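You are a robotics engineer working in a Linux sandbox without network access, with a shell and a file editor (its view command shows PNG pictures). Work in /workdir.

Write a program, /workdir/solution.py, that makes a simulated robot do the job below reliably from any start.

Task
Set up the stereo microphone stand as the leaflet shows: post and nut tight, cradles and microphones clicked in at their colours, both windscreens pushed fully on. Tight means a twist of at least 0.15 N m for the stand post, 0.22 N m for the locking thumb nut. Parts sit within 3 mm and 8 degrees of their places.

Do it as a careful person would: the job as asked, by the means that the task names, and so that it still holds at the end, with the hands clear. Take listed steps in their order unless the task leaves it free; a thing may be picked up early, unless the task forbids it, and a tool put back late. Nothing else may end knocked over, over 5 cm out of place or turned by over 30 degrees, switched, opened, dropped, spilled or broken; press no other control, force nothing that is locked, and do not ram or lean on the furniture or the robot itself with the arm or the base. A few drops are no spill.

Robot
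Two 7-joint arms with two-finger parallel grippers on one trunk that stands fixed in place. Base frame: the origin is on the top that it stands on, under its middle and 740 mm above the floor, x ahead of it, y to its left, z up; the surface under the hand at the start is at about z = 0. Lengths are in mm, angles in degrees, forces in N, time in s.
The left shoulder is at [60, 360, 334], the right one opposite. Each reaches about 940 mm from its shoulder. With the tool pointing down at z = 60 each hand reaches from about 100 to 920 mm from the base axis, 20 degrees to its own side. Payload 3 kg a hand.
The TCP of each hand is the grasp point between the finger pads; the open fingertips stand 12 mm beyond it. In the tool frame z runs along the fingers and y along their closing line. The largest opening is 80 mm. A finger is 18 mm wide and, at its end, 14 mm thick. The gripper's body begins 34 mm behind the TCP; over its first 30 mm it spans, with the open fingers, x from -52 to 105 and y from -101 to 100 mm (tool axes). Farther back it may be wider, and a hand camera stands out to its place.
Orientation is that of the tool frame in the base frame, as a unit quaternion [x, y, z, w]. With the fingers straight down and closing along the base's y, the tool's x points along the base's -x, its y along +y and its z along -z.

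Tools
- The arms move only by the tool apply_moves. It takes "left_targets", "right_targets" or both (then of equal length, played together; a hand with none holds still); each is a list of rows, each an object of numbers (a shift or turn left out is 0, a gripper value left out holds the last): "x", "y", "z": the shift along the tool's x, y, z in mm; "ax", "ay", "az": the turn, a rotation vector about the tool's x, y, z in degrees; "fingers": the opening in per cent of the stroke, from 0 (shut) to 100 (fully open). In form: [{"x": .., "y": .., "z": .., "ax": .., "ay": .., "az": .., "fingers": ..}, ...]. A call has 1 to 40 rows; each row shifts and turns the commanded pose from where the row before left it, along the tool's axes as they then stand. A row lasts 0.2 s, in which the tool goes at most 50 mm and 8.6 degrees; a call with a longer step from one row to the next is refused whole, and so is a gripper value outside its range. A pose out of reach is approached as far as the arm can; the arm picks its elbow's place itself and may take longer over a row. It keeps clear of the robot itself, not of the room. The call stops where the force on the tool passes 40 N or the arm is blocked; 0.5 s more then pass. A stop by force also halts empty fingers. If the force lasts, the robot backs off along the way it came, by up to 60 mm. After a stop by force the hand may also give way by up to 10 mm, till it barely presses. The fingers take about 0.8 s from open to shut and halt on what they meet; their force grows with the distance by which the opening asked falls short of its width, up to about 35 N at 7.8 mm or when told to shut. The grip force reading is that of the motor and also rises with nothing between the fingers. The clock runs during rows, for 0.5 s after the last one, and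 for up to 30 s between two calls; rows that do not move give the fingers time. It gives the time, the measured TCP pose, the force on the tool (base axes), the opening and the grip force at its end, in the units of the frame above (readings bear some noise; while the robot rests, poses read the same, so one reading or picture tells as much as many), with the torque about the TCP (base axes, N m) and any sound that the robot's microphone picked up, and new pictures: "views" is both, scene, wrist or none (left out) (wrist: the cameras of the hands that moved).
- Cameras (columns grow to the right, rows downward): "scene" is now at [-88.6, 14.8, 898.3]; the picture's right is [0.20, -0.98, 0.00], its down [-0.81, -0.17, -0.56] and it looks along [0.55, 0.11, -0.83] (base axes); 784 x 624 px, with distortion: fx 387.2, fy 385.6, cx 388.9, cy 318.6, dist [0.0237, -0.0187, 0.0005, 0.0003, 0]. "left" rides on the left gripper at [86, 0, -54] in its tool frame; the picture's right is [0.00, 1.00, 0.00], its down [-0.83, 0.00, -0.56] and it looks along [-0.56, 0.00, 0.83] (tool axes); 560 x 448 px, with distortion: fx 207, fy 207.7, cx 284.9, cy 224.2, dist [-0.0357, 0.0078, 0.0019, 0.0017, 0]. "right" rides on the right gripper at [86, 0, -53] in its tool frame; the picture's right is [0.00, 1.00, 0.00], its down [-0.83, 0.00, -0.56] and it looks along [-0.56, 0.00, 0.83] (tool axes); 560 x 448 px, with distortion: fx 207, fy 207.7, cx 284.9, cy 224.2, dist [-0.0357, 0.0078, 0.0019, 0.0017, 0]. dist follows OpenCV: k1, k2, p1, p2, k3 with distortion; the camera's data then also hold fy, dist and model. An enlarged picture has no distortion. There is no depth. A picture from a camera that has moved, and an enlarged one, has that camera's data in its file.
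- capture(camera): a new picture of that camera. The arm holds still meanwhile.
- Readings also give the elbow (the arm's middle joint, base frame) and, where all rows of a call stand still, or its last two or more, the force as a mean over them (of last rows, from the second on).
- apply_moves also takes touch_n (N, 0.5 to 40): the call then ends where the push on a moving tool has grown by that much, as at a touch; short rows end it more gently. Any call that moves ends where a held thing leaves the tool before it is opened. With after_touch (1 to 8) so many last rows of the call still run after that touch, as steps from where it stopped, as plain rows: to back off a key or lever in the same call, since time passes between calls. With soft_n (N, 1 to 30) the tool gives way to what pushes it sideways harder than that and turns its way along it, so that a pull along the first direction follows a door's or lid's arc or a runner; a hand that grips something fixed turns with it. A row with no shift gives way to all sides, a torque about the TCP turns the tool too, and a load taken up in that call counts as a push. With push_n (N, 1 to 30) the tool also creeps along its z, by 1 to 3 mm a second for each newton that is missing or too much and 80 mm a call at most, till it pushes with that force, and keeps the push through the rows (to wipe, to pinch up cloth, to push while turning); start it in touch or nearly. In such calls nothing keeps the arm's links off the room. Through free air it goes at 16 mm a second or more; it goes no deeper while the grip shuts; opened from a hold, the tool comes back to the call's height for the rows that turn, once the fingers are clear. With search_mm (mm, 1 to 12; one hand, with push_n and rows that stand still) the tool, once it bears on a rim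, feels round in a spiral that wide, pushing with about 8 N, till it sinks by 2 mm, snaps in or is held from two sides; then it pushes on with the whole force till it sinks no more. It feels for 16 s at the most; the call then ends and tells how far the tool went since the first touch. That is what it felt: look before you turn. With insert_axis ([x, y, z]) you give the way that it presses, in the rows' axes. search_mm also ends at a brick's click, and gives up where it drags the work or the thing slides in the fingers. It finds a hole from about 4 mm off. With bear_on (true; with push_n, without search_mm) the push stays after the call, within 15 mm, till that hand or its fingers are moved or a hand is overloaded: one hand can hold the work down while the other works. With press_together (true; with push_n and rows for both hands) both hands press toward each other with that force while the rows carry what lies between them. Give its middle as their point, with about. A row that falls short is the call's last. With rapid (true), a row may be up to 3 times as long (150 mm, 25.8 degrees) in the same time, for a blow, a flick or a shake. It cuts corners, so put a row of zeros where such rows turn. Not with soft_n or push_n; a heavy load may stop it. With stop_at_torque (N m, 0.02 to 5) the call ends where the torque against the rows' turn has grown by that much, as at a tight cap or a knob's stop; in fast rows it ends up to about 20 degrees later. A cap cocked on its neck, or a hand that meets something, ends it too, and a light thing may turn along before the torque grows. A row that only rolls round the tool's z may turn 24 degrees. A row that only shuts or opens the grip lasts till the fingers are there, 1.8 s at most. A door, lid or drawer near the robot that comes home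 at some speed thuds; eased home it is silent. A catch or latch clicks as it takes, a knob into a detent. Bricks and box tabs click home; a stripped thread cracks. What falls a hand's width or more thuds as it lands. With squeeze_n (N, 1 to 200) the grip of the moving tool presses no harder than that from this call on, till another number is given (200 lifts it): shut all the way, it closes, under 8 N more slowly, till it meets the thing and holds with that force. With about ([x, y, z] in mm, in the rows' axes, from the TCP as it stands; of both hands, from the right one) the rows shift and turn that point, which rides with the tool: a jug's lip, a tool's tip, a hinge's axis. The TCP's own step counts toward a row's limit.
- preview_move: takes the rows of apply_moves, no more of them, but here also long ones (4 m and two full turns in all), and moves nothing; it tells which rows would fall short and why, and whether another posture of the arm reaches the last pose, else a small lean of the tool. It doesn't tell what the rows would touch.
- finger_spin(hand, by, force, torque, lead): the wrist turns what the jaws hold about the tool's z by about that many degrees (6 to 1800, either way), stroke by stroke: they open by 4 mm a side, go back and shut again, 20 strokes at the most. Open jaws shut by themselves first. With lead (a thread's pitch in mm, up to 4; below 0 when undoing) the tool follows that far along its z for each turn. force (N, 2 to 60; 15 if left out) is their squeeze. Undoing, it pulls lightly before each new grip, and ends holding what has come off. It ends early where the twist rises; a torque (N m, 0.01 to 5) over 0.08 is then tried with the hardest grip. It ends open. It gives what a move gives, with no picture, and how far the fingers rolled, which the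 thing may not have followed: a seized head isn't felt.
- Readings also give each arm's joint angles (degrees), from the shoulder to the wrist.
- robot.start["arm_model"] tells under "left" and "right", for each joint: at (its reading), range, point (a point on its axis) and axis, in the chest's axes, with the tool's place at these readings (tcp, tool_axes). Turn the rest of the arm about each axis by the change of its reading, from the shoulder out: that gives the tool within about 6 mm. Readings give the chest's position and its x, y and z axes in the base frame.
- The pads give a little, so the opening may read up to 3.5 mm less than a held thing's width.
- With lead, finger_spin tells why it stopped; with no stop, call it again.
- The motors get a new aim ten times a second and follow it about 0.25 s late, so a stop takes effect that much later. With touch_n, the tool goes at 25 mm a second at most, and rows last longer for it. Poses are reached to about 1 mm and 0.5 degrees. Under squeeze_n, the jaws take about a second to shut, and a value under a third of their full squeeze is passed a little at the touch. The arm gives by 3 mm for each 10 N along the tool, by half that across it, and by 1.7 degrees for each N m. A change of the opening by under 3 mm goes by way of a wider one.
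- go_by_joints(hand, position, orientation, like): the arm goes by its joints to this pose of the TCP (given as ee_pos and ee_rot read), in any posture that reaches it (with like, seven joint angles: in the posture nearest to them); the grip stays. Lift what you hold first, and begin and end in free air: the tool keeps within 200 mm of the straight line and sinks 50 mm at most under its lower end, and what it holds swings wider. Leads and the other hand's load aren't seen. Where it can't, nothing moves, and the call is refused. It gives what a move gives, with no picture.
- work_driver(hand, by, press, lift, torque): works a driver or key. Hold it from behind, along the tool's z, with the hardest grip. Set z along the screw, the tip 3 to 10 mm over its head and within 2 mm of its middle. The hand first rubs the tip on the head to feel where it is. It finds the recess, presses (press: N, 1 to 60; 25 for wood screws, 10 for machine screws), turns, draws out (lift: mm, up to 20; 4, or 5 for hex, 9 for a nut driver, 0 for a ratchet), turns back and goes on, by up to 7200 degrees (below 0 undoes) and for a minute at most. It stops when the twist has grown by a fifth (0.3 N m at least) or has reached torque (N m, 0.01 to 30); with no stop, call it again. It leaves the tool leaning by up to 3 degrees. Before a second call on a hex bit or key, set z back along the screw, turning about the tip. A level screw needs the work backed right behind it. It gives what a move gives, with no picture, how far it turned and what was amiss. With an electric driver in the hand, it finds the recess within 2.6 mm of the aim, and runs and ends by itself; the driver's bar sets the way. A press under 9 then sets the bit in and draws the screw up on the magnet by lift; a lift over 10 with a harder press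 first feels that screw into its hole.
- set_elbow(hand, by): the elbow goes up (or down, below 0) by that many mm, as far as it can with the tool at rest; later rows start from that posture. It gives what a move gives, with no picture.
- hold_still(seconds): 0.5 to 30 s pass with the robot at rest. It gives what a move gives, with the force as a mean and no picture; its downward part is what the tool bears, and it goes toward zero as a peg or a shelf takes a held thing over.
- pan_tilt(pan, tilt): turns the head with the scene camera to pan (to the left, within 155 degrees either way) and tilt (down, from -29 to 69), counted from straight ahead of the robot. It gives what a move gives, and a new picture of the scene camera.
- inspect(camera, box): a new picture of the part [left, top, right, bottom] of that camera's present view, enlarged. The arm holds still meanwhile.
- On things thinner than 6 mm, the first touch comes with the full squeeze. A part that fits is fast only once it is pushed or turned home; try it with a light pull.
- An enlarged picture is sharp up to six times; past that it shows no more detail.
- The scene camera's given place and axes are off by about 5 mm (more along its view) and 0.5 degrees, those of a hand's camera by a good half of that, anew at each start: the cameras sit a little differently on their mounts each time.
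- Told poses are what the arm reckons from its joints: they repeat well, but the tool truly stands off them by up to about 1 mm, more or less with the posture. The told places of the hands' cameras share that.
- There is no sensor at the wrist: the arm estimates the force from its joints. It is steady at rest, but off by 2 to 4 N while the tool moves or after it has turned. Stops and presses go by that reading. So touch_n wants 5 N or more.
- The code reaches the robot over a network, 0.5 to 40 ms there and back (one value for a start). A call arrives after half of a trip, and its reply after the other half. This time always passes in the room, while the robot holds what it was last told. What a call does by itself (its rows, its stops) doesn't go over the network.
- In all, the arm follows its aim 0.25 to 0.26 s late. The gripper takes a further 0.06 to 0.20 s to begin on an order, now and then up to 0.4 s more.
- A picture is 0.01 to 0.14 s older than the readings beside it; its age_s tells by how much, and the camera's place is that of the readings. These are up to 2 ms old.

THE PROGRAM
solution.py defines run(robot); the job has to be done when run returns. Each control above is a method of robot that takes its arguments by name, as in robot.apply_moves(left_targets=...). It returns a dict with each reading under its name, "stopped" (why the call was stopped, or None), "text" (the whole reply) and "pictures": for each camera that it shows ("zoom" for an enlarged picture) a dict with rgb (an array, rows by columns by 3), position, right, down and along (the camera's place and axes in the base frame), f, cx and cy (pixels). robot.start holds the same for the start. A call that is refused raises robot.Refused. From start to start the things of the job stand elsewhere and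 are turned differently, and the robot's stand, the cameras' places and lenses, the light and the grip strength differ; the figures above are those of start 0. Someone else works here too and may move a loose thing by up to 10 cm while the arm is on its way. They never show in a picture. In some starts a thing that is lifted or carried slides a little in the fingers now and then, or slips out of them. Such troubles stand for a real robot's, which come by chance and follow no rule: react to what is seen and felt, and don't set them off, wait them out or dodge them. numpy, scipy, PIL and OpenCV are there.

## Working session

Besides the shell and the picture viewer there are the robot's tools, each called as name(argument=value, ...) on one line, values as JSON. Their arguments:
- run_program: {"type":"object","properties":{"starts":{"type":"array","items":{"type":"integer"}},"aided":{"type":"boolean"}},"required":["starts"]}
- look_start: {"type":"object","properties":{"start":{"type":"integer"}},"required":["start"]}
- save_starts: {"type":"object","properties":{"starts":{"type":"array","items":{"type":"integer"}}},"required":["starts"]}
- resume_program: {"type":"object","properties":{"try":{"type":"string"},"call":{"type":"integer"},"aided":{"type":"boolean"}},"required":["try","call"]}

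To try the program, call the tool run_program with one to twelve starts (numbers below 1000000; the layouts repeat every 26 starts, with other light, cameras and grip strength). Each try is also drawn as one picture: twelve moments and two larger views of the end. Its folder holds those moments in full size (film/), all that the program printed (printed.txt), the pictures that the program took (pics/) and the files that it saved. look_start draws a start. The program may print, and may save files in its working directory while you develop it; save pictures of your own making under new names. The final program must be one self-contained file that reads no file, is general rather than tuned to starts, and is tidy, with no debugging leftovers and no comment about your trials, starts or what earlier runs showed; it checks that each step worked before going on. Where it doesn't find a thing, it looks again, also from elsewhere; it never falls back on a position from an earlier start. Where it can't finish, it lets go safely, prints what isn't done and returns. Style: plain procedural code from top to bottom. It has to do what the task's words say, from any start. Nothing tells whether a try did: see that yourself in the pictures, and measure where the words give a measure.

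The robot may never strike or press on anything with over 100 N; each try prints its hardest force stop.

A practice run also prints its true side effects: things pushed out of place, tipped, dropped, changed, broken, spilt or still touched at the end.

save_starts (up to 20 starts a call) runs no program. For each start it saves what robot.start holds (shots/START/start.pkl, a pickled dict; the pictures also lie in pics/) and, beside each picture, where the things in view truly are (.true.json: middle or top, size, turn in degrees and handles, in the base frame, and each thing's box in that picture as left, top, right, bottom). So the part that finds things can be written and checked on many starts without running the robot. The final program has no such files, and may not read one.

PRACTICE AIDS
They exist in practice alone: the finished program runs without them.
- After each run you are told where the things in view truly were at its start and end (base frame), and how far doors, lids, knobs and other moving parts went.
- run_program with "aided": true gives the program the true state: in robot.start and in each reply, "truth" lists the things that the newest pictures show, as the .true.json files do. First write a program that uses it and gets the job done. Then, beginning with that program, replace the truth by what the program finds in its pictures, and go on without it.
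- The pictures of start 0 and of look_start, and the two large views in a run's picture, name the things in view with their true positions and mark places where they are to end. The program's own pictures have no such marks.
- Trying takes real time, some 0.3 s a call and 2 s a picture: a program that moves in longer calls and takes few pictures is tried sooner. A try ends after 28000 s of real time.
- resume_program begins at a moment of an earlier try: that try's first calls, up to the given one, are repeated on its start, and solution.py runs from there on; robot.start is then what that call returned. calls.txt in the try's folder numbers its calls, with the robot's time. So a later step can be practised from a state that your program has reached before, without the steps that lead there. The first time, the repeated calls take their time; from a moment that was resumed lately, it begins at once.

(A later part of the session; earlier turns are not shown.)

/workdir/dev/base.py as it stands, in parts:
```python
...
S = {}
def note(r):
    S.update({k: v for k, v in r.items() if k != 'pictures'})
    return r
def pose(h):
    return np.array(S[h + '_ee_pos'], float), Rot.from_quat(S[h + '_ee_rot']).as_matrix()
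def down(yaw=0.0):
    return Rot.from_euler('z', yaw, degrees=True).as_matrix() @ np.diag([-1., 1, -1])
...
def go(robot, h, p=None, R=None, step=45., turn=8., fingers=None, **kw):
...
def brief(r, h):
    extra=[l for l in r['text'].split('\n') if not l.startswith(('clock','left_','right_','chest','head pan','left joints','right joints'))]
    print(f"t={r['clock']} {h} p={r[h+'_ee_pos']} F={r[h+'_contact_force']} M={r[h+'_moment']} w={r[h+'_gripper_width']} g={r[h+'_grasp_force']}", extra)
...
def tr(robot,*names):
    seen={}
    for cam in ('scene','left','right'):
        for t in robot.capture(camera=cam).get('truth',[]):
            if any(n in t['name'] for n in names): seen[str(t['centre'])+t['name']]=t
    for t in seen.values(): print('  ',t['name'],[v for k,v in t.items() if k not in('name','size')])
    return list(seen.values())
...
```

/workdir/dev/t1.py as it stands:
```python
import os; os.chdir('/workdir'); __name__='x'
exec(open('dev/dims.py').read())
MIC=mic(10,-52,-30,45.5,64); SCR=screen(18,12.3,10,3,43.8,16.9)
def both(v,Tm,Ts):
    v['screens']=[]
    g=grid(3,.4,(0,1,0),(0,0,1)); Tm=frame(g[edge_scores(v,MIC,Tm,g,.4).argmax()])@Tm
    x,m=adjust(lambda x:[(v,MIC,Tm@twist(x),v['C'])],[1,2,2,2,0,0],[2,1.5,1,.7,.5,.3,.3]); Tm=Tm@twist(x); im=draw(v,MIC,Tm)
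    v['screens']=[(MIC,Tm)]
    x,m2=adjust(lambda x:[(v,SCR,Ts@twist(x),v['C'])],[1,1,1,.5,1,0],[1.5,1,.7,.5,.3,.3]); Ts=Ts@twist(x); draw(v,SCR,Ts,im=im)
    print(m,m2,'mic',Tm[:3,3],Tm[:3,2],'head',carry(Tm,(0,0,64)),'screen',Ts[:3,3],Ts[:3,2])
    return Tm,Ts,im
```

resume_program(try="012_start0", call=279, aided=true)

```text
start 0: the program ran to its end; ended at 470 s after 6 calls; force stops 0; side effects: sp screen2 is still touched; picture: runs/015_start0/film.png
truly, at the start (base frame, mm): microphone stand foot middle [527.0, 70.0, 30.0], turned -155.0 degrees; damping ring middle [387.0, -8.0, 14.0], turned -93.0 degrees; stereo bar middle [398.0, 300.0, 31.0], turned 90.0 degrees; foam windscreen middle [414.0, -217.0, 32.0], turned 90.0 degrees; foam windscreen middle [414.0, -157.0, 32.0], turned 90.0 degrees; stand post middle [393.0, -90.0, 71.0], turned 90.0 degrees; locking thumb nut middle [588.0, 387.0, 17.0], turned 102.0 degrees; microphone cradle middle [486.0, 442.0, 28.0], turned -60.0 degrees; white banded microphone middle [527.0, -137.0, 24.0], turned -145.0 degrees; microphone cradle middle [490.0, 374.0, 28.0], turned -38.0 degrees; red banded microphone middle [540.0, -214.0, 31.0], turned 90.0 degrees; microphone caddy middle [483.0, -150.0, 19.0], turned 90.0 degrees; bar rest middle [398.0, 300.0, 15.0], turned 90.0 degrees; microphone project board middle [503.0, 70.0, 5.0], turned 90.0 degrees; green patch plug middle [371.0, -371.0, 7.0], turned 71.0 degrees; green patch plug middle [371.0, -419.0, 7.0], turned -71.0 degrees
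truly, at the end (base frame, mm): microphone stand foot middle [527.0, 70.0, 30.0], turned -155.0 degrees; damping ring middle [528.0, 70.0, 134.0], turned -10.0 degrees; stereo bar middle [528.0, 70.0, 148.0], turned 86.0 degrees; foam windscreen middle [414.0, -217.0, 32.0], turned 91.0 degrees; foam windscreen middle [631.0, 140.0, 179.0], turned 88.0 degrees; stand post middle [527.0, 70.0, 96.0], turned 90.0 degrees; locking thumb nut middle [527.0, 70.0, 154.0], turned 78.0 degrees; microphone cradle middle [486.0, 442.0, 28.0], turned -60.0 degrees; white banded microphone middle [531.0, -134.0, 24.0], turned -144.0 degrees; microphone cradle middle [533.0, 144.0, 166.0], turned 87.0 degrees; red banded microphone middle [535.0, 145.0, 179.0], turned 87.0 degrees; microphone project board middle [503.0, 70.0, 5.0], turned 90.0 degrees; bar rest middle [398.0, 300.0, 15.0], turned 90.0 degrees; microphone caddy middle [483.0, -150.0, 19.0], turned 90.0 degrees; microphone stand leaflet middle [212.0, 103.0, 133.0], turned 92.0 degrees
[0.03, -0.13, 0.0]
{} [141.9, 178.6] [1.5, 1.4, -0.6] heard: pop [0.37, 0.17, -0.17] | [0.43, -0.1, -0.31]
```

```bash
cd /workdir; cat dev/base.py > solution.py; cat >> solution.py <<'E'
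def run(robot):
    note(robot.start); h='right'
    p,R=pose(h); R=Rot.from_euler('z',-0.6,degrees=True).as_matrix()@R
    p=p+[0,-0.35,1.55]; n=np.array([0.9986,-0.0525,0]); d=np.array([0.0525,0.9986,0])
    go(robot,h,p+n*4,R); go(robot,h,p,R)
    RL=Rot.from_euler('z',-3+12,degrees=True).as_matrix()@Rot.from_euler('x',-87,degrees=True).as_matrix()@down(0)
    G=np.array([531.4,143.8,208])-n*9+d*7
    go(robot,'left',G+d*120+[0,0,60],RL); go(robot,'left',G+d*40,RL,fingers=0); go(robot,'left',G+[0,0,4],RL,step=10); brief(go(robot,'left',G,RL,step=10),'left')
    def m(rows,h='right',**kw):
        r=note(robot.apply_moves(**{h+'_targets':rows+[{},{}]},**kw))
        return ''.join(l[6:] for l in r['text'].split('\n') if 'heard' in l)
    def st(h='right'): return f"{S[h+'_ee_pos']}{S[h+'_contact_force']}".replace(' ','')
    def press(): print('press',m([{'z':0,'y':-1}]*7,'left'),st('left'))
    def unpress(): print('unpress',m([{'y':1}]*7,'left'))
    s=m([{'x':1}]*11); print('near',s,st())
    for i in range(5):
        s=m([{'x':.5}]*6); print('in',s,st())
    press(); unpress()
    for hold in (0,1):
      for k,g in (('y',1),('y',-1),('z',1),('z',-1)):
        if hold: press()
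        a=st()
        for i in range(10):
            s=m([{k:.3*g}])
            if s: break
        print(hold,k,g,i+1,s,a,st(),m([{k:-.3*g}]*(i+1)))
        if not hold: press()
        unpress()
    tr(robot,'foam','red banded','stereo','post')
E
```

```text
(no output)
```

resume_program(try="012_start0", call=279, aided=true)

```text
start 0: the program ran to its end; ended at 627 s after 114 calls; force stops 0; side effects: sp screen2 is still touched; picture: runs/016_start0/film.png
truly, at the start (base frame, mm): microphone stand foot middle [527.0, 70.0, 30.0], turned -155.0 degrees; damping ring middle [387.0, -8.0, 14.0], turned -93.0 degrees; stereo bar middle [398.0, 300.0, 31.0], turned 90.0 degrees; foam windscreen middle [414.0, -217.0, 32.0], turned 90.0 degrees; foam windscreen middle [414.0, -157.0, 32.0], turned 90.0 degrees; stand post middle [393.0, -90.0, 71.0], turned 90.0 degrees; locking thumb nut middle [588.0, 387.0, 17.0], turned 102.0 degrees; microphone cradle middle [486.0, 442.0, 28.0], turned -60.0 degrees; white banded microphone middle [527.0, -137.0, 24.0], turned -145.0 degrees; microphone cradle middle [490.0, 374.0, 28.0], turned -38.0 degrees; red banded microphone middle [540.0, -214.0, 31.0], turned 90.0 degrees; microphone caddy middle [483.0, -150.0, 19.0], turned 90.0 degrees; bar rest middle [398.0, 300.0, 15.0], turned 90.0 degrees; microphone project board middle [503.0, 70.0, 5.0], turned 90.0 degrees; green patch plug middle [371.0, -371.0, 7.0], turned 71.0 degrees; green patch plug middle [371.0, -419.0, 7.0], turned -71.0 degrees
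truly, at the end (base frame, mm): microphone stand foot middle [527.0, 70.0, 30.0], turned -155.0 degrees; damping ring middle [528.0, 70.0, 134.0], turned -10.0 degrees; stereo bar middle [528.0, 70.0, 148.0], turned 87.0 degrees; foam windscreen middle [414.0, -217.0, 32.0], turned 91.0 degrees; foam windscreen middle [605.0, 141.0, 180.0], turned 87.0 degrees; stand post middle [527.0, 70.0, 96.0], turned 90.0 degrees; locking thumb nut middle [527.0, 70.0, 154.0], turned 78.0 degrees; microphone cradle middle [486.0, 442.0, 28.0], turned -60.0 degrees; white banded microphone middle [531.0, -134.0, 24.0], turned -144.0 degrees; microphone cradle middle [532.0, 144.0, 166.0], turned 87.0 degrees; red banded microphone middle [534.0, 145.0, 179.0], turned 87.0 degrees; microphone project board middle [503.0, 70.0, 5.0], turned 90.0 degrees; bar rest middle [398.0, 300.0, 15.0], turned 90.0 degrees; microphone stand leaflet middle [212.0, 103.0, 133.0], turned 92.0 degrees; microphone caddy middle [483.0, -150.0, 19.0], turned 90.0 degrees
t=466.8 left p=[522.7, 151.1, 208.0] F=[1.5, 0.2, 0.2] M=[0.25, -0.08, 0.05] w=0.0 g=25.7 []
near  [620.8,139.8,179.6][1.7,0.8,-0.1]
in  [617.1,140.3,179.3][1.9,1.2,-0.1]
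in  [615.1,140.2,179.1][1.8,1.0,-0.9]
in  [611.9,140.3,179.1][1.2,0.8,-1.6]
in  [608.9,141.0,179.6][1.7,1.3,-1.8]
in  [605.9,141.0,179.2][1.5,0.4,-1.0]
press  [522.9,151.2,214.4][1.0,-0.5,-1.4]
unpress 
0 y 1 3  pop [605.9,140.9,179.2][1.6,0.4,-1.0] [605.6,142.0,179.3][2.3,0.1,-1.8] 
press  [523.3,150.8,214.6][1.2,0.8,-2.4]
unpress 
0 y -1 10  [606.0,140.9,179.0][1.3,1.4,-1.1] [605.7,137.8,179.1][0.4,3.1,-1.4] 
press  [523.1,151.0,214.6][2.5,0.4,-1.5]
unpress 
0 z 1 10  [605.7,141.1,179.8][0.5,1.5,-0.3] [605.7,140.8,176.9][1.0,1.3,1.5] 
press  [523.0,151.1,214.2][-0.1,0.4,-2.4]
unpress 
0 z -1 10  [605.4,141.1,179.2][1.3,1.4,0.0] [605.5,141.2,181.8][2.3,1.0,-1.0] 
press  [522.7,151.1,214.5][2.1,-0.2,-2.6]
unpress 
press  [522.8,151.2,214.0][1.2,0.2,-3.3]
1 y 1 10  [605.5,141.2,179.4][0.9,0.9,0.3] [605.4,143.4,179.8][-1.9,-3.3,1.1] 
unpress 
press  [523.2,150.8,214.4][4.3,-0.1,-4.0]
1 y -1 10  [605.0,140.9,179.6][0.4,0.5,1.2] [605.6,138.2,179.3][0.7,2.1,-0.4] 
unpress 
press  [522.7,151.0,214.3][1.0,-1.3,-3.2]
1 z 1 10  [605.8,141.1,180.0][0.1,-0.3,1.6] [605.3,141.2,178.2][0.4,-0.3,2.6] 
unpress 
press  [522.7,151.1,214.2][1.4,-1.2,-2.3]
1 z -1 10  [605.3,141.4,179.8][0.2,2.1,1.5] [605.0,141.0,181.6][0.8,1.7,-0.7] 
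unpress 
   stereo bar [[528.0, 70.0, 148.0], 87.0, 0, [138.0, 158.0]]
   foam windscreen [[414.0, -217.0, 32.0], 91.0, 90, [12.0, 52.0]]
   foam windscreen [[605.0, 141.0, 180.0], 87.0, 90, [160.0, 200.0]]
   stand post [[527.0, 70.0, 96.0], 90.0, 0, [39.0, 153.0]]
   red banded microphone [[534.0, 145.0, 179.0], 87.0, 12, [167.0, 191.0]]
```

```bash
cd /workdir && ls -la . src dev runs | head -100 && cat src/10_geometry.py src/20_shapes.py src/30_fitting.py
```

```text
.:
total 640
drwxr-xr-x  8 agent agent   4096 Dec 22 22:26 .
drwxr-xr-x 22 root  root    4096 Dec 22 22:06 ..
drwxr-xr-x  2 agent agent   4096 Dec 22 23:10 dev
-rw-r--r--  1 agent agent 603663 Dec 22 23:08 m0.png
-rw-r--r--  1 agent agent    719 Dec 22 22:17 mont.py
drwxr-xr-x  2 agent agent   4096 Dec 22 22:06 pics
drwxr-xr-x 18 agent agent   4096 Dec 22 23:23 runs
drwxr-xr-x 28 agent agent   4096 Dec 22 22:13 shots
-rw-r--r--  1 agent agent   6285 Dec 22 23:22 solution.py
drwxr-xr-x  2 agent agent   4096 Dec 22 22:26 src
drwxr-xr-x  3 agent agent   4096 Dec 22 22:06 start0
-rw-r--r--  1 agent agent    696 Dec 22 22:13 tab.py

dev:
total 60
drwxr-xr-x 2 agent agent 4096 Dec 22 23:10 .
drwxr-xr-x 8 agent agent 4096 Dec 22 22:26 ..
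-rw-r--r-- 1 agent agent 4832 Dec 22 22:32 base.py
-rw-r--r-- 1 agent agent 2841 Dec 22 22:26 cal0.py
-rw-r--r-- 1 agent agent 1954 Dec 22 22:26 cal1.py
-rw-r--r-- 1 agent agent  877 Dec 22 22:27 cal_out.pkl
-rw-r--r-- 1 agent agent 4539 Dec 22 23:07 dims.py
-rw-r--r-- 1 agent agent 2970 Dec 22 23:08 fing.py
-rw-r--r-- 1 agent agent  154 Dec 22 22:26 head.py
-rw-r--r-- 1 agent agent  556 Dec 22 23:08 leaf.py
-rw-r--r-- 1 agent agent 1441 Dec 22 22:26 off.py
-rw-r--r-- 1 agent agent  662 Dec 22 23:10 t1.py
-rw-r--r-- 1 agent agent  169 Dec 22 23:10 t2.py

runs:
total 72
drwxr-xr-x 18 agent agent 4096 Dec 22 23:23 .
drwxr-xr-x  8 agent agent 4096 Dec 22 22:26 ..
drwxr-xr-x  3 agent agent 4096 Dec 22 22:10 002_start1
drwxr-xr-x  4 agent agent 4096 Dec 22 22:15 004_start0
drwxr-xr-x  4 agent agent 4096 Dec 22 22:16 005_start0
drwxr-xr-x  4 agent agent 4096 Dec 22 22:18 006_start0
drwxr-xr-x  4 agent agent 4096 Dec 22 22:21 007_start0
drwxr-xr-x  4 agent agent 4096 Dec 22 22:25 008_start0
drwxr-xr-x  4 agent agent 4096 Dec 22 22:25 008_start14
drwxr-xr-x  4 agent agent 4096 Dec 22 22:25 008_start21
drwxr-xr-x  4 agent agent 4096 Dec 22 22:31 009_start0
drwxr-xr-x  4 agent agent 4096 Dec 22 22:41 010_start0
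drwxr-xr-x  4 agent agent 4096 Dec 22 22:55 011_start0
drwxr-xr-x  4 agent agent 4096 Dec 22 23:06 012_start0
drwxr-xr-x  4 agent agent 4096 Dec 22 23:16 013_start0
drwxr-xr-x  4 agent agent 4096 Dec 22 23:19 014_start0
drwxr-xr-x  4 agent agent 4096 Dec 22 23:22 015_start0
drwxr-xr-x  4 agent agent 4096 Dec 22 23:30 016_start0

src:
total 24
drwxr-xr-x 2 agent agent 4096 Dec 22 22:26 .
drwxr-xr-x 8 agent agent 4096 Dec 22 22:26 ..
-rw-r--r-- 1 agent agent 2293 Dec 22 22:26 10_geometry.py
-rw-r--r-- 1 agent agent 3363 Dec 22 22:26 20_shapes.py
-rw-r--r-- 1 agent agent 5001 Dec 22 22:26 30_fitting.py
# ---------------------------------------------------------------- geometry

def frame(p=(0, 0, 0), R=None):
    T = np.eye(4)
    T[:3, 3] = p
    if R is not None:
        T[:3, :3] = R
    return T


def turn(axis, degrees):
    return frame(R=Rot.from_euler(axis, degrees, degrees=True).as_matrix())


def twist(v):
    """Frame from a shift (mm) and a rotation vector (degrees)."""
    return frame(v[:3], cv2.Rodrigues(np.radians(np.asarray(v[3:], float)))[0])


def untwist(T):
    return np.r_[T[:3, 3], Rot.from_matrix(T[:3, :3]).as_rotvec(degrees=True)]


def carry(T, P):
    return np.asarray(P, float) @ T[:3, :3].T + T[:3, 3]


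def raised(T, dz):
    return frame((0, 0, dz)) @ T


def unit(v):
    v = np.asarray(v, float)
    return v / (norm(v, axis=-1, keepdims=True) + 1e-12)


def wrap(a, period=360.0):
    return (a + period / 2) % period - period / 2


def bearing(v):
    return float(np.degrees(np.arctan2(v[1], v[0])))


def angle(a, b):
    return float(np.degrees(np.arccos(np.clip(unit(a) @ unit(b), -1, 1))))


def swing(a, b):
    """The least rotation that takes direction a to direction b."""
    return twist(np.r_[0, 0, 0, unit(np.cross(a, b)) * angle(a, b)])


def project(view, P, C=None):
    """Pixels of base frame points; C overrides the camera's frame."""
    C = view['C'] if C is None else C
    q = (np.asarray(P, float) - C[:3, 3]) @ C[:3, :3]
    depth = np.maximum(q[..., 2], 1.0)
    x, y = q[..., 0] / depth, q[..., 1] / depth
    if view['dist'] is not None:
        k1, k2, p1, p2, k3 = view['dist']
        r2 = np.minimum(x * x + y * y, 3.2)
        g = 1 + r2 * (k1 + r2 * (k2 + r2 * k3))
        x, y = (x * g + 2 * p1 * x * y + p2 * (r2 + 2 * x * x),
                y * g + 2 * p2 * x * y + p1 * (r2 + 2 * y * y))
    return np.stack([view['cx'] + view['f'] * x, view['cy'] + view['fy'] * y], -1)


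def sight(view, pixels, z):
    """Where the lines of sight through these pixels meet the level z."""
    K = np.array([[view['f'], 0, view['cx']], [0, view['fy'], view['cy']], [0, 0, 1]])
    n = cv2.undistortPoints(np.asarray(pixels, float).reshape(-1, 1, 2), K, view['dist'])[:, 0]
    d = np.c_[n, np.ones(len(n))] @ view['C'][:3, :3].T
    eye = view['C'][:3, 3]
    return eye + d * ((z - eye[2]) / np.minimum(d[:, 2:], -1e-3))


# ------------------------------------------------------------------ shapes
# A shape lists edge points with their directions, round flanks (whose outline
# depends on the view), convex solids that hide edges, and coloured skin points.

def new_shape():
    return dict(points=np.zeros((0, 3)), along=np.zeros((0, 3)), flanks=[], solids=[], skin=[])


def add_edge(shape, points, along):
    shape['points'] = np.vstack([shape['points'], points])
    shape['along'] = np.vstack([shape['along'], np.broadcast_to(along, np.shape(points))])


def add_line(shape, a, b, n):
    a, b = np.array(a, float), np.array(b, float)
    add_edge(shape, a + np.linspace(0.1, 0.9, n)[:, None] * (b - a), unit(b - a))


def add_loop(shape, corners, n):
    for a, b in zip(corners, corners[1:] + corners[:1]):
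        add_line(shape, a, b, n)


def circle(r, z, n):
    a = (np.arange(n) + 0.5) * 2 * np.pi / n
    return np.c_[r * np.cos(a), r * np.sin(a), np.full(n, float(z))]


def add_circle(shape, r, z, n=48):
    add_edge(shape, circle(r, z, n), np.cross(UP, circle(1, 0, n)))


def add_solid(shape, corners):
    faces = ConvexHull(corners).equations
    shape['solids'].append(np.unique(faces.round(5), axis=0))


def add_cylinder(shape, r, z0, z1, n=10):
    shape['flanks'].append((r, z0, z1, n))
    add_solid(shape, np.vstack([circle(r, z0, 20), circle(r, z1, 20)]))


def box_corners(low, high):
    return np.array([(x, y, z) for x in (low[0], high[0]) for y in (low[1], high[1])
                     for z in (low[2], high[2])], float)


def hidden(solids, P, eye, grow=-0.12):
    """Which points have one of the solids between them and the eye."""
    out = np.zeros(len(P), bool)
    for faces in solids:
        room = grow - faces[:, 3] - P @ faces[:, :3].T
        rate = (eye - P) @ faces[:, :3].T
        t = room / np.where(np.abs(rate) < 1e-9, 1e-9, rate)
        enter = np.where(rate < 0, t, 0).max(1)
        leave = np.where(rate >= 0, t, 1).min(1)
        out |= np.maximum(enter, 0) < np.minimum(leave, 1)
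    return out


def screened(view, P, C):
    """Which base frame points lie behind the hand or behind other known things."""
    out = np.zeros(len(P), bool)
    for shape, T in view['screens']:
        back = inv(T)
        out |= hidden(shape['solids'], carry(back, P), carry(back, C[:3, 3]), 0.5)
    return out


def inside(view, pixels, margin=4):
    rows, cols = view['rgb'].shape[:2]
    return ((pixels > margin) & (pixels < (cols - 1 - margin, rows - 1 - margin))).all(-1)


def edges_seen(view, shape, T, C):
    """Edge points and directions, in the shape's frame, that the view shows."""
    eye = carry(inv(T), C[:3, 3])
    P, D = [shape['points']], [shape['along']]
    for r, z0, z1, n in shape['flanks']:
        if norm(eye[:2]) > 1.5 * r:
            for side in (-1, 1):
                a = np.arctan2(eye[1], eye[0]) + side * np.arccos(r / norm(eye[:2]))
                z = z0 + np.linspace(0.1, 0.9, n) * (z1 - z0)
                P.append(np.c_[np.full(n, r * np.cos(a)), np.full(n, r * np.sin(a)), z])
                D.append(np.tile(UP, (n, 1)))
    P, D = np.vstack(P), np.vstack(D)
    keep = (~hidden(shape['solids'], P, eye) & ~screened(view, carry(T, P), C)
            & inside(view, project(view, carry(T, P), C))
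            & (np.abs((unit(P - eye) * D).sum(1)) < 0.97))
    return P[keep], D[keep]


# ------------------------------------------------- fitting shapes to pictures

def sample(image, pixels):
    u = pixels.reshape(pixels.shape[0], -1, 2).astype(np.float32)
    out = cv2.remap(image, u, None, cv2.INTER_LINEAR, borderMode=cv2.BORDER_REPLICATE)
    return out.reshape(pixels.shape[:-1] + (-1,))


def smoothed(view, sigma):
    """The picture blurred, with dark tones stretched."""
    key = ('smooth', sigma)
    if key not in view:
        view[key] = cv2.GaussianBlur(np.sqrt(view['rgb'].astype(np.float32) + 4), (0, 0), sigma)
    return view[key]


def edge_field(view, sigma):
    """Each pixel's edge direction, as a doubled angle of length 0 to 1."""
    key = ('field', sigma)
    if key not in view:
        image = smoothed(view, sigma)
        gx = cv2.Sobel(image, cv2.CV_32F, 1, 0, scale=sigma / 8)
        gy = cv2.Sobel(image, cv2.CV_32F, 0, 1, scale=sigma / 8)
        xx, yy, xy = (gx * gx).sum(2), (gy * gy).sum(2), (gx * gy).sum(2)
        size = xx + yy + 1e-9
        strength = np.sqrt(size) / (np.sqrt(size) + 0.5)
        view[key] = np.dstack([xx - yy, 2 * xy]) * (strength / size)[..., None]
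    return view[key]


def pixels_per_mm(view, point):
    return view['f'] / max((point - view['C'][:3, 3]) @ view['C'][:3, 2], 20.0)


def edge_scores(view, shape, T, shifts, step, most=140):
    """How well the picture's edges suit the shape at T, for each shift of it."""
    P, D = edges_seen(view, shape, T, view['C'])
    if len(P) < 12:
        return np.zeros(len(shifts))
    pick = np.linspace(0, len(P) - 1, min(len(P), most)).astype(int)
    P, D = carry(T, P[pick]), D[pick] @ T[:3, :3].T
    t = unit(project(view, P + 0.1 * D) - project(view, P))
    want = np.c_[t[:, 1] ** 2 - t[:, 0] ** 2, -2 * t[:, 0] * t[:, 1]]
    sigma = max(0.5 * step * pixels_per_mm(view, P.mean(0)), 1.0)
    field = edge_field(view, float(1.4 ** round(np.log(sigma) / np.log(1.4))))
    scores = []
    for i in range(0, len(shifts), 2000):
        pixels = project(view, P + shifts[i:i + 2000, None])
        scores.append(((sample(field, pixels) * want).sum(2) * inside(view, pixels, 0)).mean(1))
    return np.concatenate(scores)


def find_edges(view, shape, T, C, reach):
    """Look across each edge of the shape, within reach mm, for the picture's edge."""
    P, D = edges_seen(view, shape, T, C)
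    if len(P) < 6:
        return None
    u = project(view, carry(T, P), C)
    t = unit(project(view, carry(T, P + 0.1 * D), C) - u)
    n = t[:, ::-1] * (1, -1)
    scale = pixels_per_mm(view, carry(T, P).mean(0))
    half = int(np.ceil(2 * max(reach * scale, 2.0)))
    d = np.arange(-half - 2, half + 3) / 2
    across = u[:, None] + d[:, None] * n[:, None]
    image = smoothed(view, 0.9)
    tone = sum(sample(image, across + k * t[:, None]) for k in (-1.5, 0, 1.5)) / 3
    slope = norm(tone[:, 2:] - tone[:, :-2], axis=2)
    mid, d = slope[:, 1:-1], d[2:-2]
    peak = (mid >= slope[:, :-2]) & (mid >= slope[:, 2:])
    k = (peak * mid / (mid + 0.6) * np.exp(-0.7 * (2 * d / half) ** 2)).argmax(1)
    i = np.arange(len(P))
    a, b, c = slope[i, k], slope[i, k + 1], slope[i, k + 2]
    off = d[k] + np.clip(0.25 * (c - a) / np.maximum(2 * b - a - c, 1e-6), -0.5, 0.5)
    weight = peak[i, k] * b ** 2 / (b ** 2 + 0.15 ** 2)
    return dict(P=P, at=u + off[:, None] * n, n=n, weight=weight, scale=scale)


def adjust(scene, give, reaches):
    """Robust least squares on edges.

    scene(x) lists (view, shape, shape frame, camera frame) for the unknowns x, and
    give is their expected size. Returns x and each entry's share of edges met."""
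    give = np.asarray(give, float)
    free = np.flatnonzero(give)
    x = np.zeros(len(give))

    def misses(x, marks):
        return [((project(view, carry(T, m['P']), C) - m['at']) * m['n']).sum(1) / m['scale']
                if m else np.zeros(0) for (view, _, T, C), m in zip(scene(x), marks)]

    for reach in reaches:
        marks = [find_edges(*entry, reach) for entry in scene(x)]
        if not any(marks):
            return x, np.zeros(len(marks))
        weight = np.concatenate([m['weight'] for m in marks if m])
        pixel = np.concatenate([np.full(len(m['P']), 1 / m['scale']) for m in marks if m])
        miss = np.concatenate(misses(x, marks))
        J = np.stack([(np.concatenate(misses(x + 0.01 * e, marks)) - miss) / 0.01
                      for e in np.eye(len(x))[free]], 1)
        step = np.zeros(len(free))
        for width in (0.8, 0.5, 0.3, 0.3):
            tolerance = np.maximum(width * reach, 0.6 * pixel)
            w = weight / (1 + ((miss + J @ step) / tolerance) ** 2) ** 2 / (0.15 + pixel) ** 2
            step = np.linalg.solve(J.T @ (J * w[:, None]) + np.diag(give[free] ** -2.0),
                                   -J.T @ (w * miss) - x[free] / give[free] ** 2)
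        x[free] += step
    met = [(m['weight'] * (np.abs(e) < 0.15 + 0.8 / m['scale'])).mean() if m else 0.0
           for m, e in zip(marks, misses(x, marks))]
    return x, np.array(met)
```

```bash
cd /workdir && cat dev/base.py dev/off.py dev/head.py
```

```text
import numpy as np, cv2, pickle
from scipy.spatial.transform import Rotation as Rot

S = {}
def note(r):
    S.update({k: v for k, v in r.items() if k != 'pictures'})
    return r
def pose(h):
    return np.array(S[h + '_ee_pos'], float), Rot.from_quat(S[h + '_ee_rot']).as_matrix()
def down(yaw=0.0):
    return Rot.from_euler('z', yaw, degrees=True).as_matrix() @ np.diag([-1., 1, -1])
def rows_between(p0, R0, p1, R1, step=45., turn=8.):
    rv = Rot.from_matrix(R0.T @ R1).as_rotvec(degrees=True)
    n = int(max(1, np.ceil(np.linalg.norm(p1 - p0) / step), np.ceil(np.linalg.norm(rv) / turn)))
    rows = []; R = R0
    for i in range(n):
        d = R.T @ (p1 - p0) / n
        rows.append(dict(zip(('x', 'y', 'z', 'ax', 'ay', 'az'), map(float, [*d, *(rv / n)]))))
        R = R @ Rot.from_rotvec(rv / n, degrees=True).as_matrix()
    return rows
def go(robot, h, p=None, R=None, step=45., turn=8., fingers=None, **kw):
    p0, R0 = pose(h)
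    rows = rows_between(p0, R0, p0 if p is None else np.array(p, float), R0 if R is None else R, step, turn)
    if fingers is not None: rows[0]['fingers'] = fingers
    for i in range(0, len(rows), 40):
        r = note(robot.apply_moves(**{h + '_targets': rows[i:i + 40]}, **kw))
        if r['stopped']:
            print('stopped', r['stopped']); break
    return r
def project(c, P):
    d = np.atleast_2d(np.asarray(P, float)) - c['position']
    z = d @ c['along']; x = d @ c['right'] / z; y = d @ c['down'] / z
    if 'dist' in c:
        k1, k2, p1, p2, k3 = c['dist']; r2 = x * x + y * y
        g = 1 + r2 * (k1 + r2 * (k2 + r2 * k3))
        x, y = x * g + 2 * p1 * x * y + p2 * (r2 + 2 * x * x), y * g + p1 * (r2 + 2 * y * y) + 2 * p2 * x * y
    return np.stack([c['cx'] + c['f'] * x, c['cy'] + c.get('fy', c['f']) * y], -1)
def zoom_at(robot, cam, c, P, half):
    u = project(c, P)[0]; z = (np.array(P) - c['position']) @ c['along']
    H, W = c['rgb'].shape[:2]
    hh = max(half * c['f'] / z, H / 12); hw = hh * W / H
    u = np.clip(u, [hw, hh], [W - hw, H - hh])
    return robot.inspect(camera=cam, box=[int(u[0] - hw), int(u[1] - hh), int(u[0] + hw), int(u[1] + hh)])['pictures']['zoom']
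def tilt(yaw, pitch=0.0):
    return down(yaw) @ Rot.from_euler('y', pitch, degrees=True).as_matrix()
def look(robot, h, P, R, dist, half, off=(0,0,0)):
    P=np.array(P,float)
    cam=np.array([86,0,-54.]); d=np.array([-0.35,0,0.937])
    p=P-R@(cam+d*dist)
    c=go(robot,h,p,R,views='wrist')['pictures'][h]
    return zoom_at(robot,h,c,P,half)
def brief(r, h):
    extra=[l for l in r['text'].split('\n') if not l.startswith(('clock','left_','right_','chest','head pan','left joints','right joints'))]
    print(f"t={r['clock']} {h} p={r[h+'_ee_pos']} F={r[h+'_contact_force']} M={r[h+'_moment']} w={r[h+'_gripper_width']} g={r[h+'_grasp_force']}", extra)
def fine(robot,h,p,R,n=2):
    for i in range(n):
        go(robot,h,p,R); note(robot.hold_still(seconds=0.5))
def mv(robot,h,rows,**kw):
    r=note(robot.apply_moves(**{h+'_targets':rows},**kw)); brief(r,h); return r
def shot(robot,h,P=(0,0,10),half=30):
    c=robot.capture(camera=h)['pictures'][h]; p,R=pose(h)
    return zoom_at(robot,h,c,p+R@np.array(P,float),half)
def sshot(robot,P,half=80):
    r=robot.capture(camera='scene'); c=r['pictures']['scene']
    for t in r.get('truth',[]):
        if np.linalg.norm(np.array(t['centre'])[:2]-P[:2])<130 and 'board' not in t['name']: print('  ',t['name'],{k:v for k,v in t.items() if k not in('name','size')})
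    return zoom_at(robot,'scene',c,P,half)
def tr(robot,*names):
    seen={}
    for cam in ('scene','left','right'):
        for t in robot.capture(camera=cam).get('truth',[]):
            if any(n in t['name'] for n in names): seen[str(t['centre'])+t['name']]=t
    for t in seen.values(): print('  ',t['name'],[v for k,v in t.items() if k not in('name','size')])
    return list(seen.values())
def pick(robot,h,p,R,op=70,up=200):
    p=np.array(p,float)
    go(robot,h,[p[0],p[1],max(pose(h)[0][2],up)],R,fingers=op)
    go(robot,h,p+[0,0,40],R); go(robot,h,p+[0,0,15],R); go(robot,h,p,R)
    mv(robot,h,[{'fingers':0}])
    go(robot,h,[p[0],p[1],up],R); brief(note(robot.hold_still(seconds=0.5)),h)
def over(robot,h,p,R):
    p=np.array(p,float)
    go(robot,h,[p[0],p[1],max(pose(h)[0][2],p[2]+20)],R); go(robot,h,p+[0,0,10],R); go(robot,h,p+[0,0,4],R); go(robot,h,p,R)
def probe(robot,h,n,d=1,lim=8):
    f0=S[h+'_contact_force'][2]; o=[]
    for i in range(n):
        r=note(robot.apply_moves(**{h+'_targets':[{'z':d},{},{}]}))
        ex=[l for l in r['text'].split('\n') if not l.startswith(('clock','left_','right_','chest','head pan','left joints','right joints'))]
        o.append(f"{r[h+'_ee_pos'][2]}:{r[h+'_contact_force'][2]}"+(str(ex) if ex else ''))
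        if r[h+'_contact_force'][2]-f0>lim: break
    print(' '.join(o)); brief(r,h)
exec(open('/workdir/dev/head.py').read())
UP=np.array([0,0,1.])
for f in ('10_geometry','20_shapes','30_fitting'): exec(open(f'/workdir/src/{f}.py').read())
import pickle,json
np.set_printoptions(suppress=True,linewidth=200,precision=2)
def mkview(p):
    if isinstance(p,str):
        q=json.load(open(p+'.json')); q['rgb']=cv2.imread(p+'.png')[:,:,::-1].copy(); p=q
    R=Rot.from_matrix(np.array([p['right'],p['down'],p['along']]).T).as_matrix()
    return dict(C=frame(p['position'],R),f=p['f'],fy=p.get('fy',p['f']),cx=p['cx'],cy=p['cy'],dist=np.array(p['dist']) if 'dist' in p else None,rgb=p['rgb'],screens=[])
def draw(v,shape,T,C=None,im=None,col=(0,255,0),k=1):
    C=v['C'] if C is None else C
    if im is None: im=cv2.resize(v['rgb'][:,:,::-1].copy(),None,fx=k,fy=k,interpolation=cv2.INTER_CUBIC)
    P,D=edges_seen(v,shape,T,C)
    for q in project(v,carry(T,P),C): cv2.circle(im,tuple(np.round(((q+.5)*k-.5)*16).astype(int)),12,col,-1,cv2.LINE_AA,4)
    return im
def sheet(ims,cols,name='m0.png'):
    H=max(x.shape[0] for x in ims);W=max(x.shape[1] for x in ims)
    a=[np.pad(x,((0,H-x.shape[0]),(0,W-x.shape[1]),(0,0))) for x in ims]
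    while len(a)%cols: a.append(a[0]*0)
    cv2.imwrite('/workdir/'+name,np.vstack([np.hstack(a[i:i+cols]) for i in range(0,len(a),cols)]))
def grid(r,step,a=(1,0,0),b=(0,1,0)):
    g=np.arange(-r,r+1e-6,step); return (g[:,None,None]*np.array(a)+g[None,:,None]*np.array(b)).reshape(-1,3)
import cv2
import numpy as np
from numpy.linalg import inv, norm
from scipy.spatial import ConvexHull
from scipy.spatial.transform import Rotation as Rot
```

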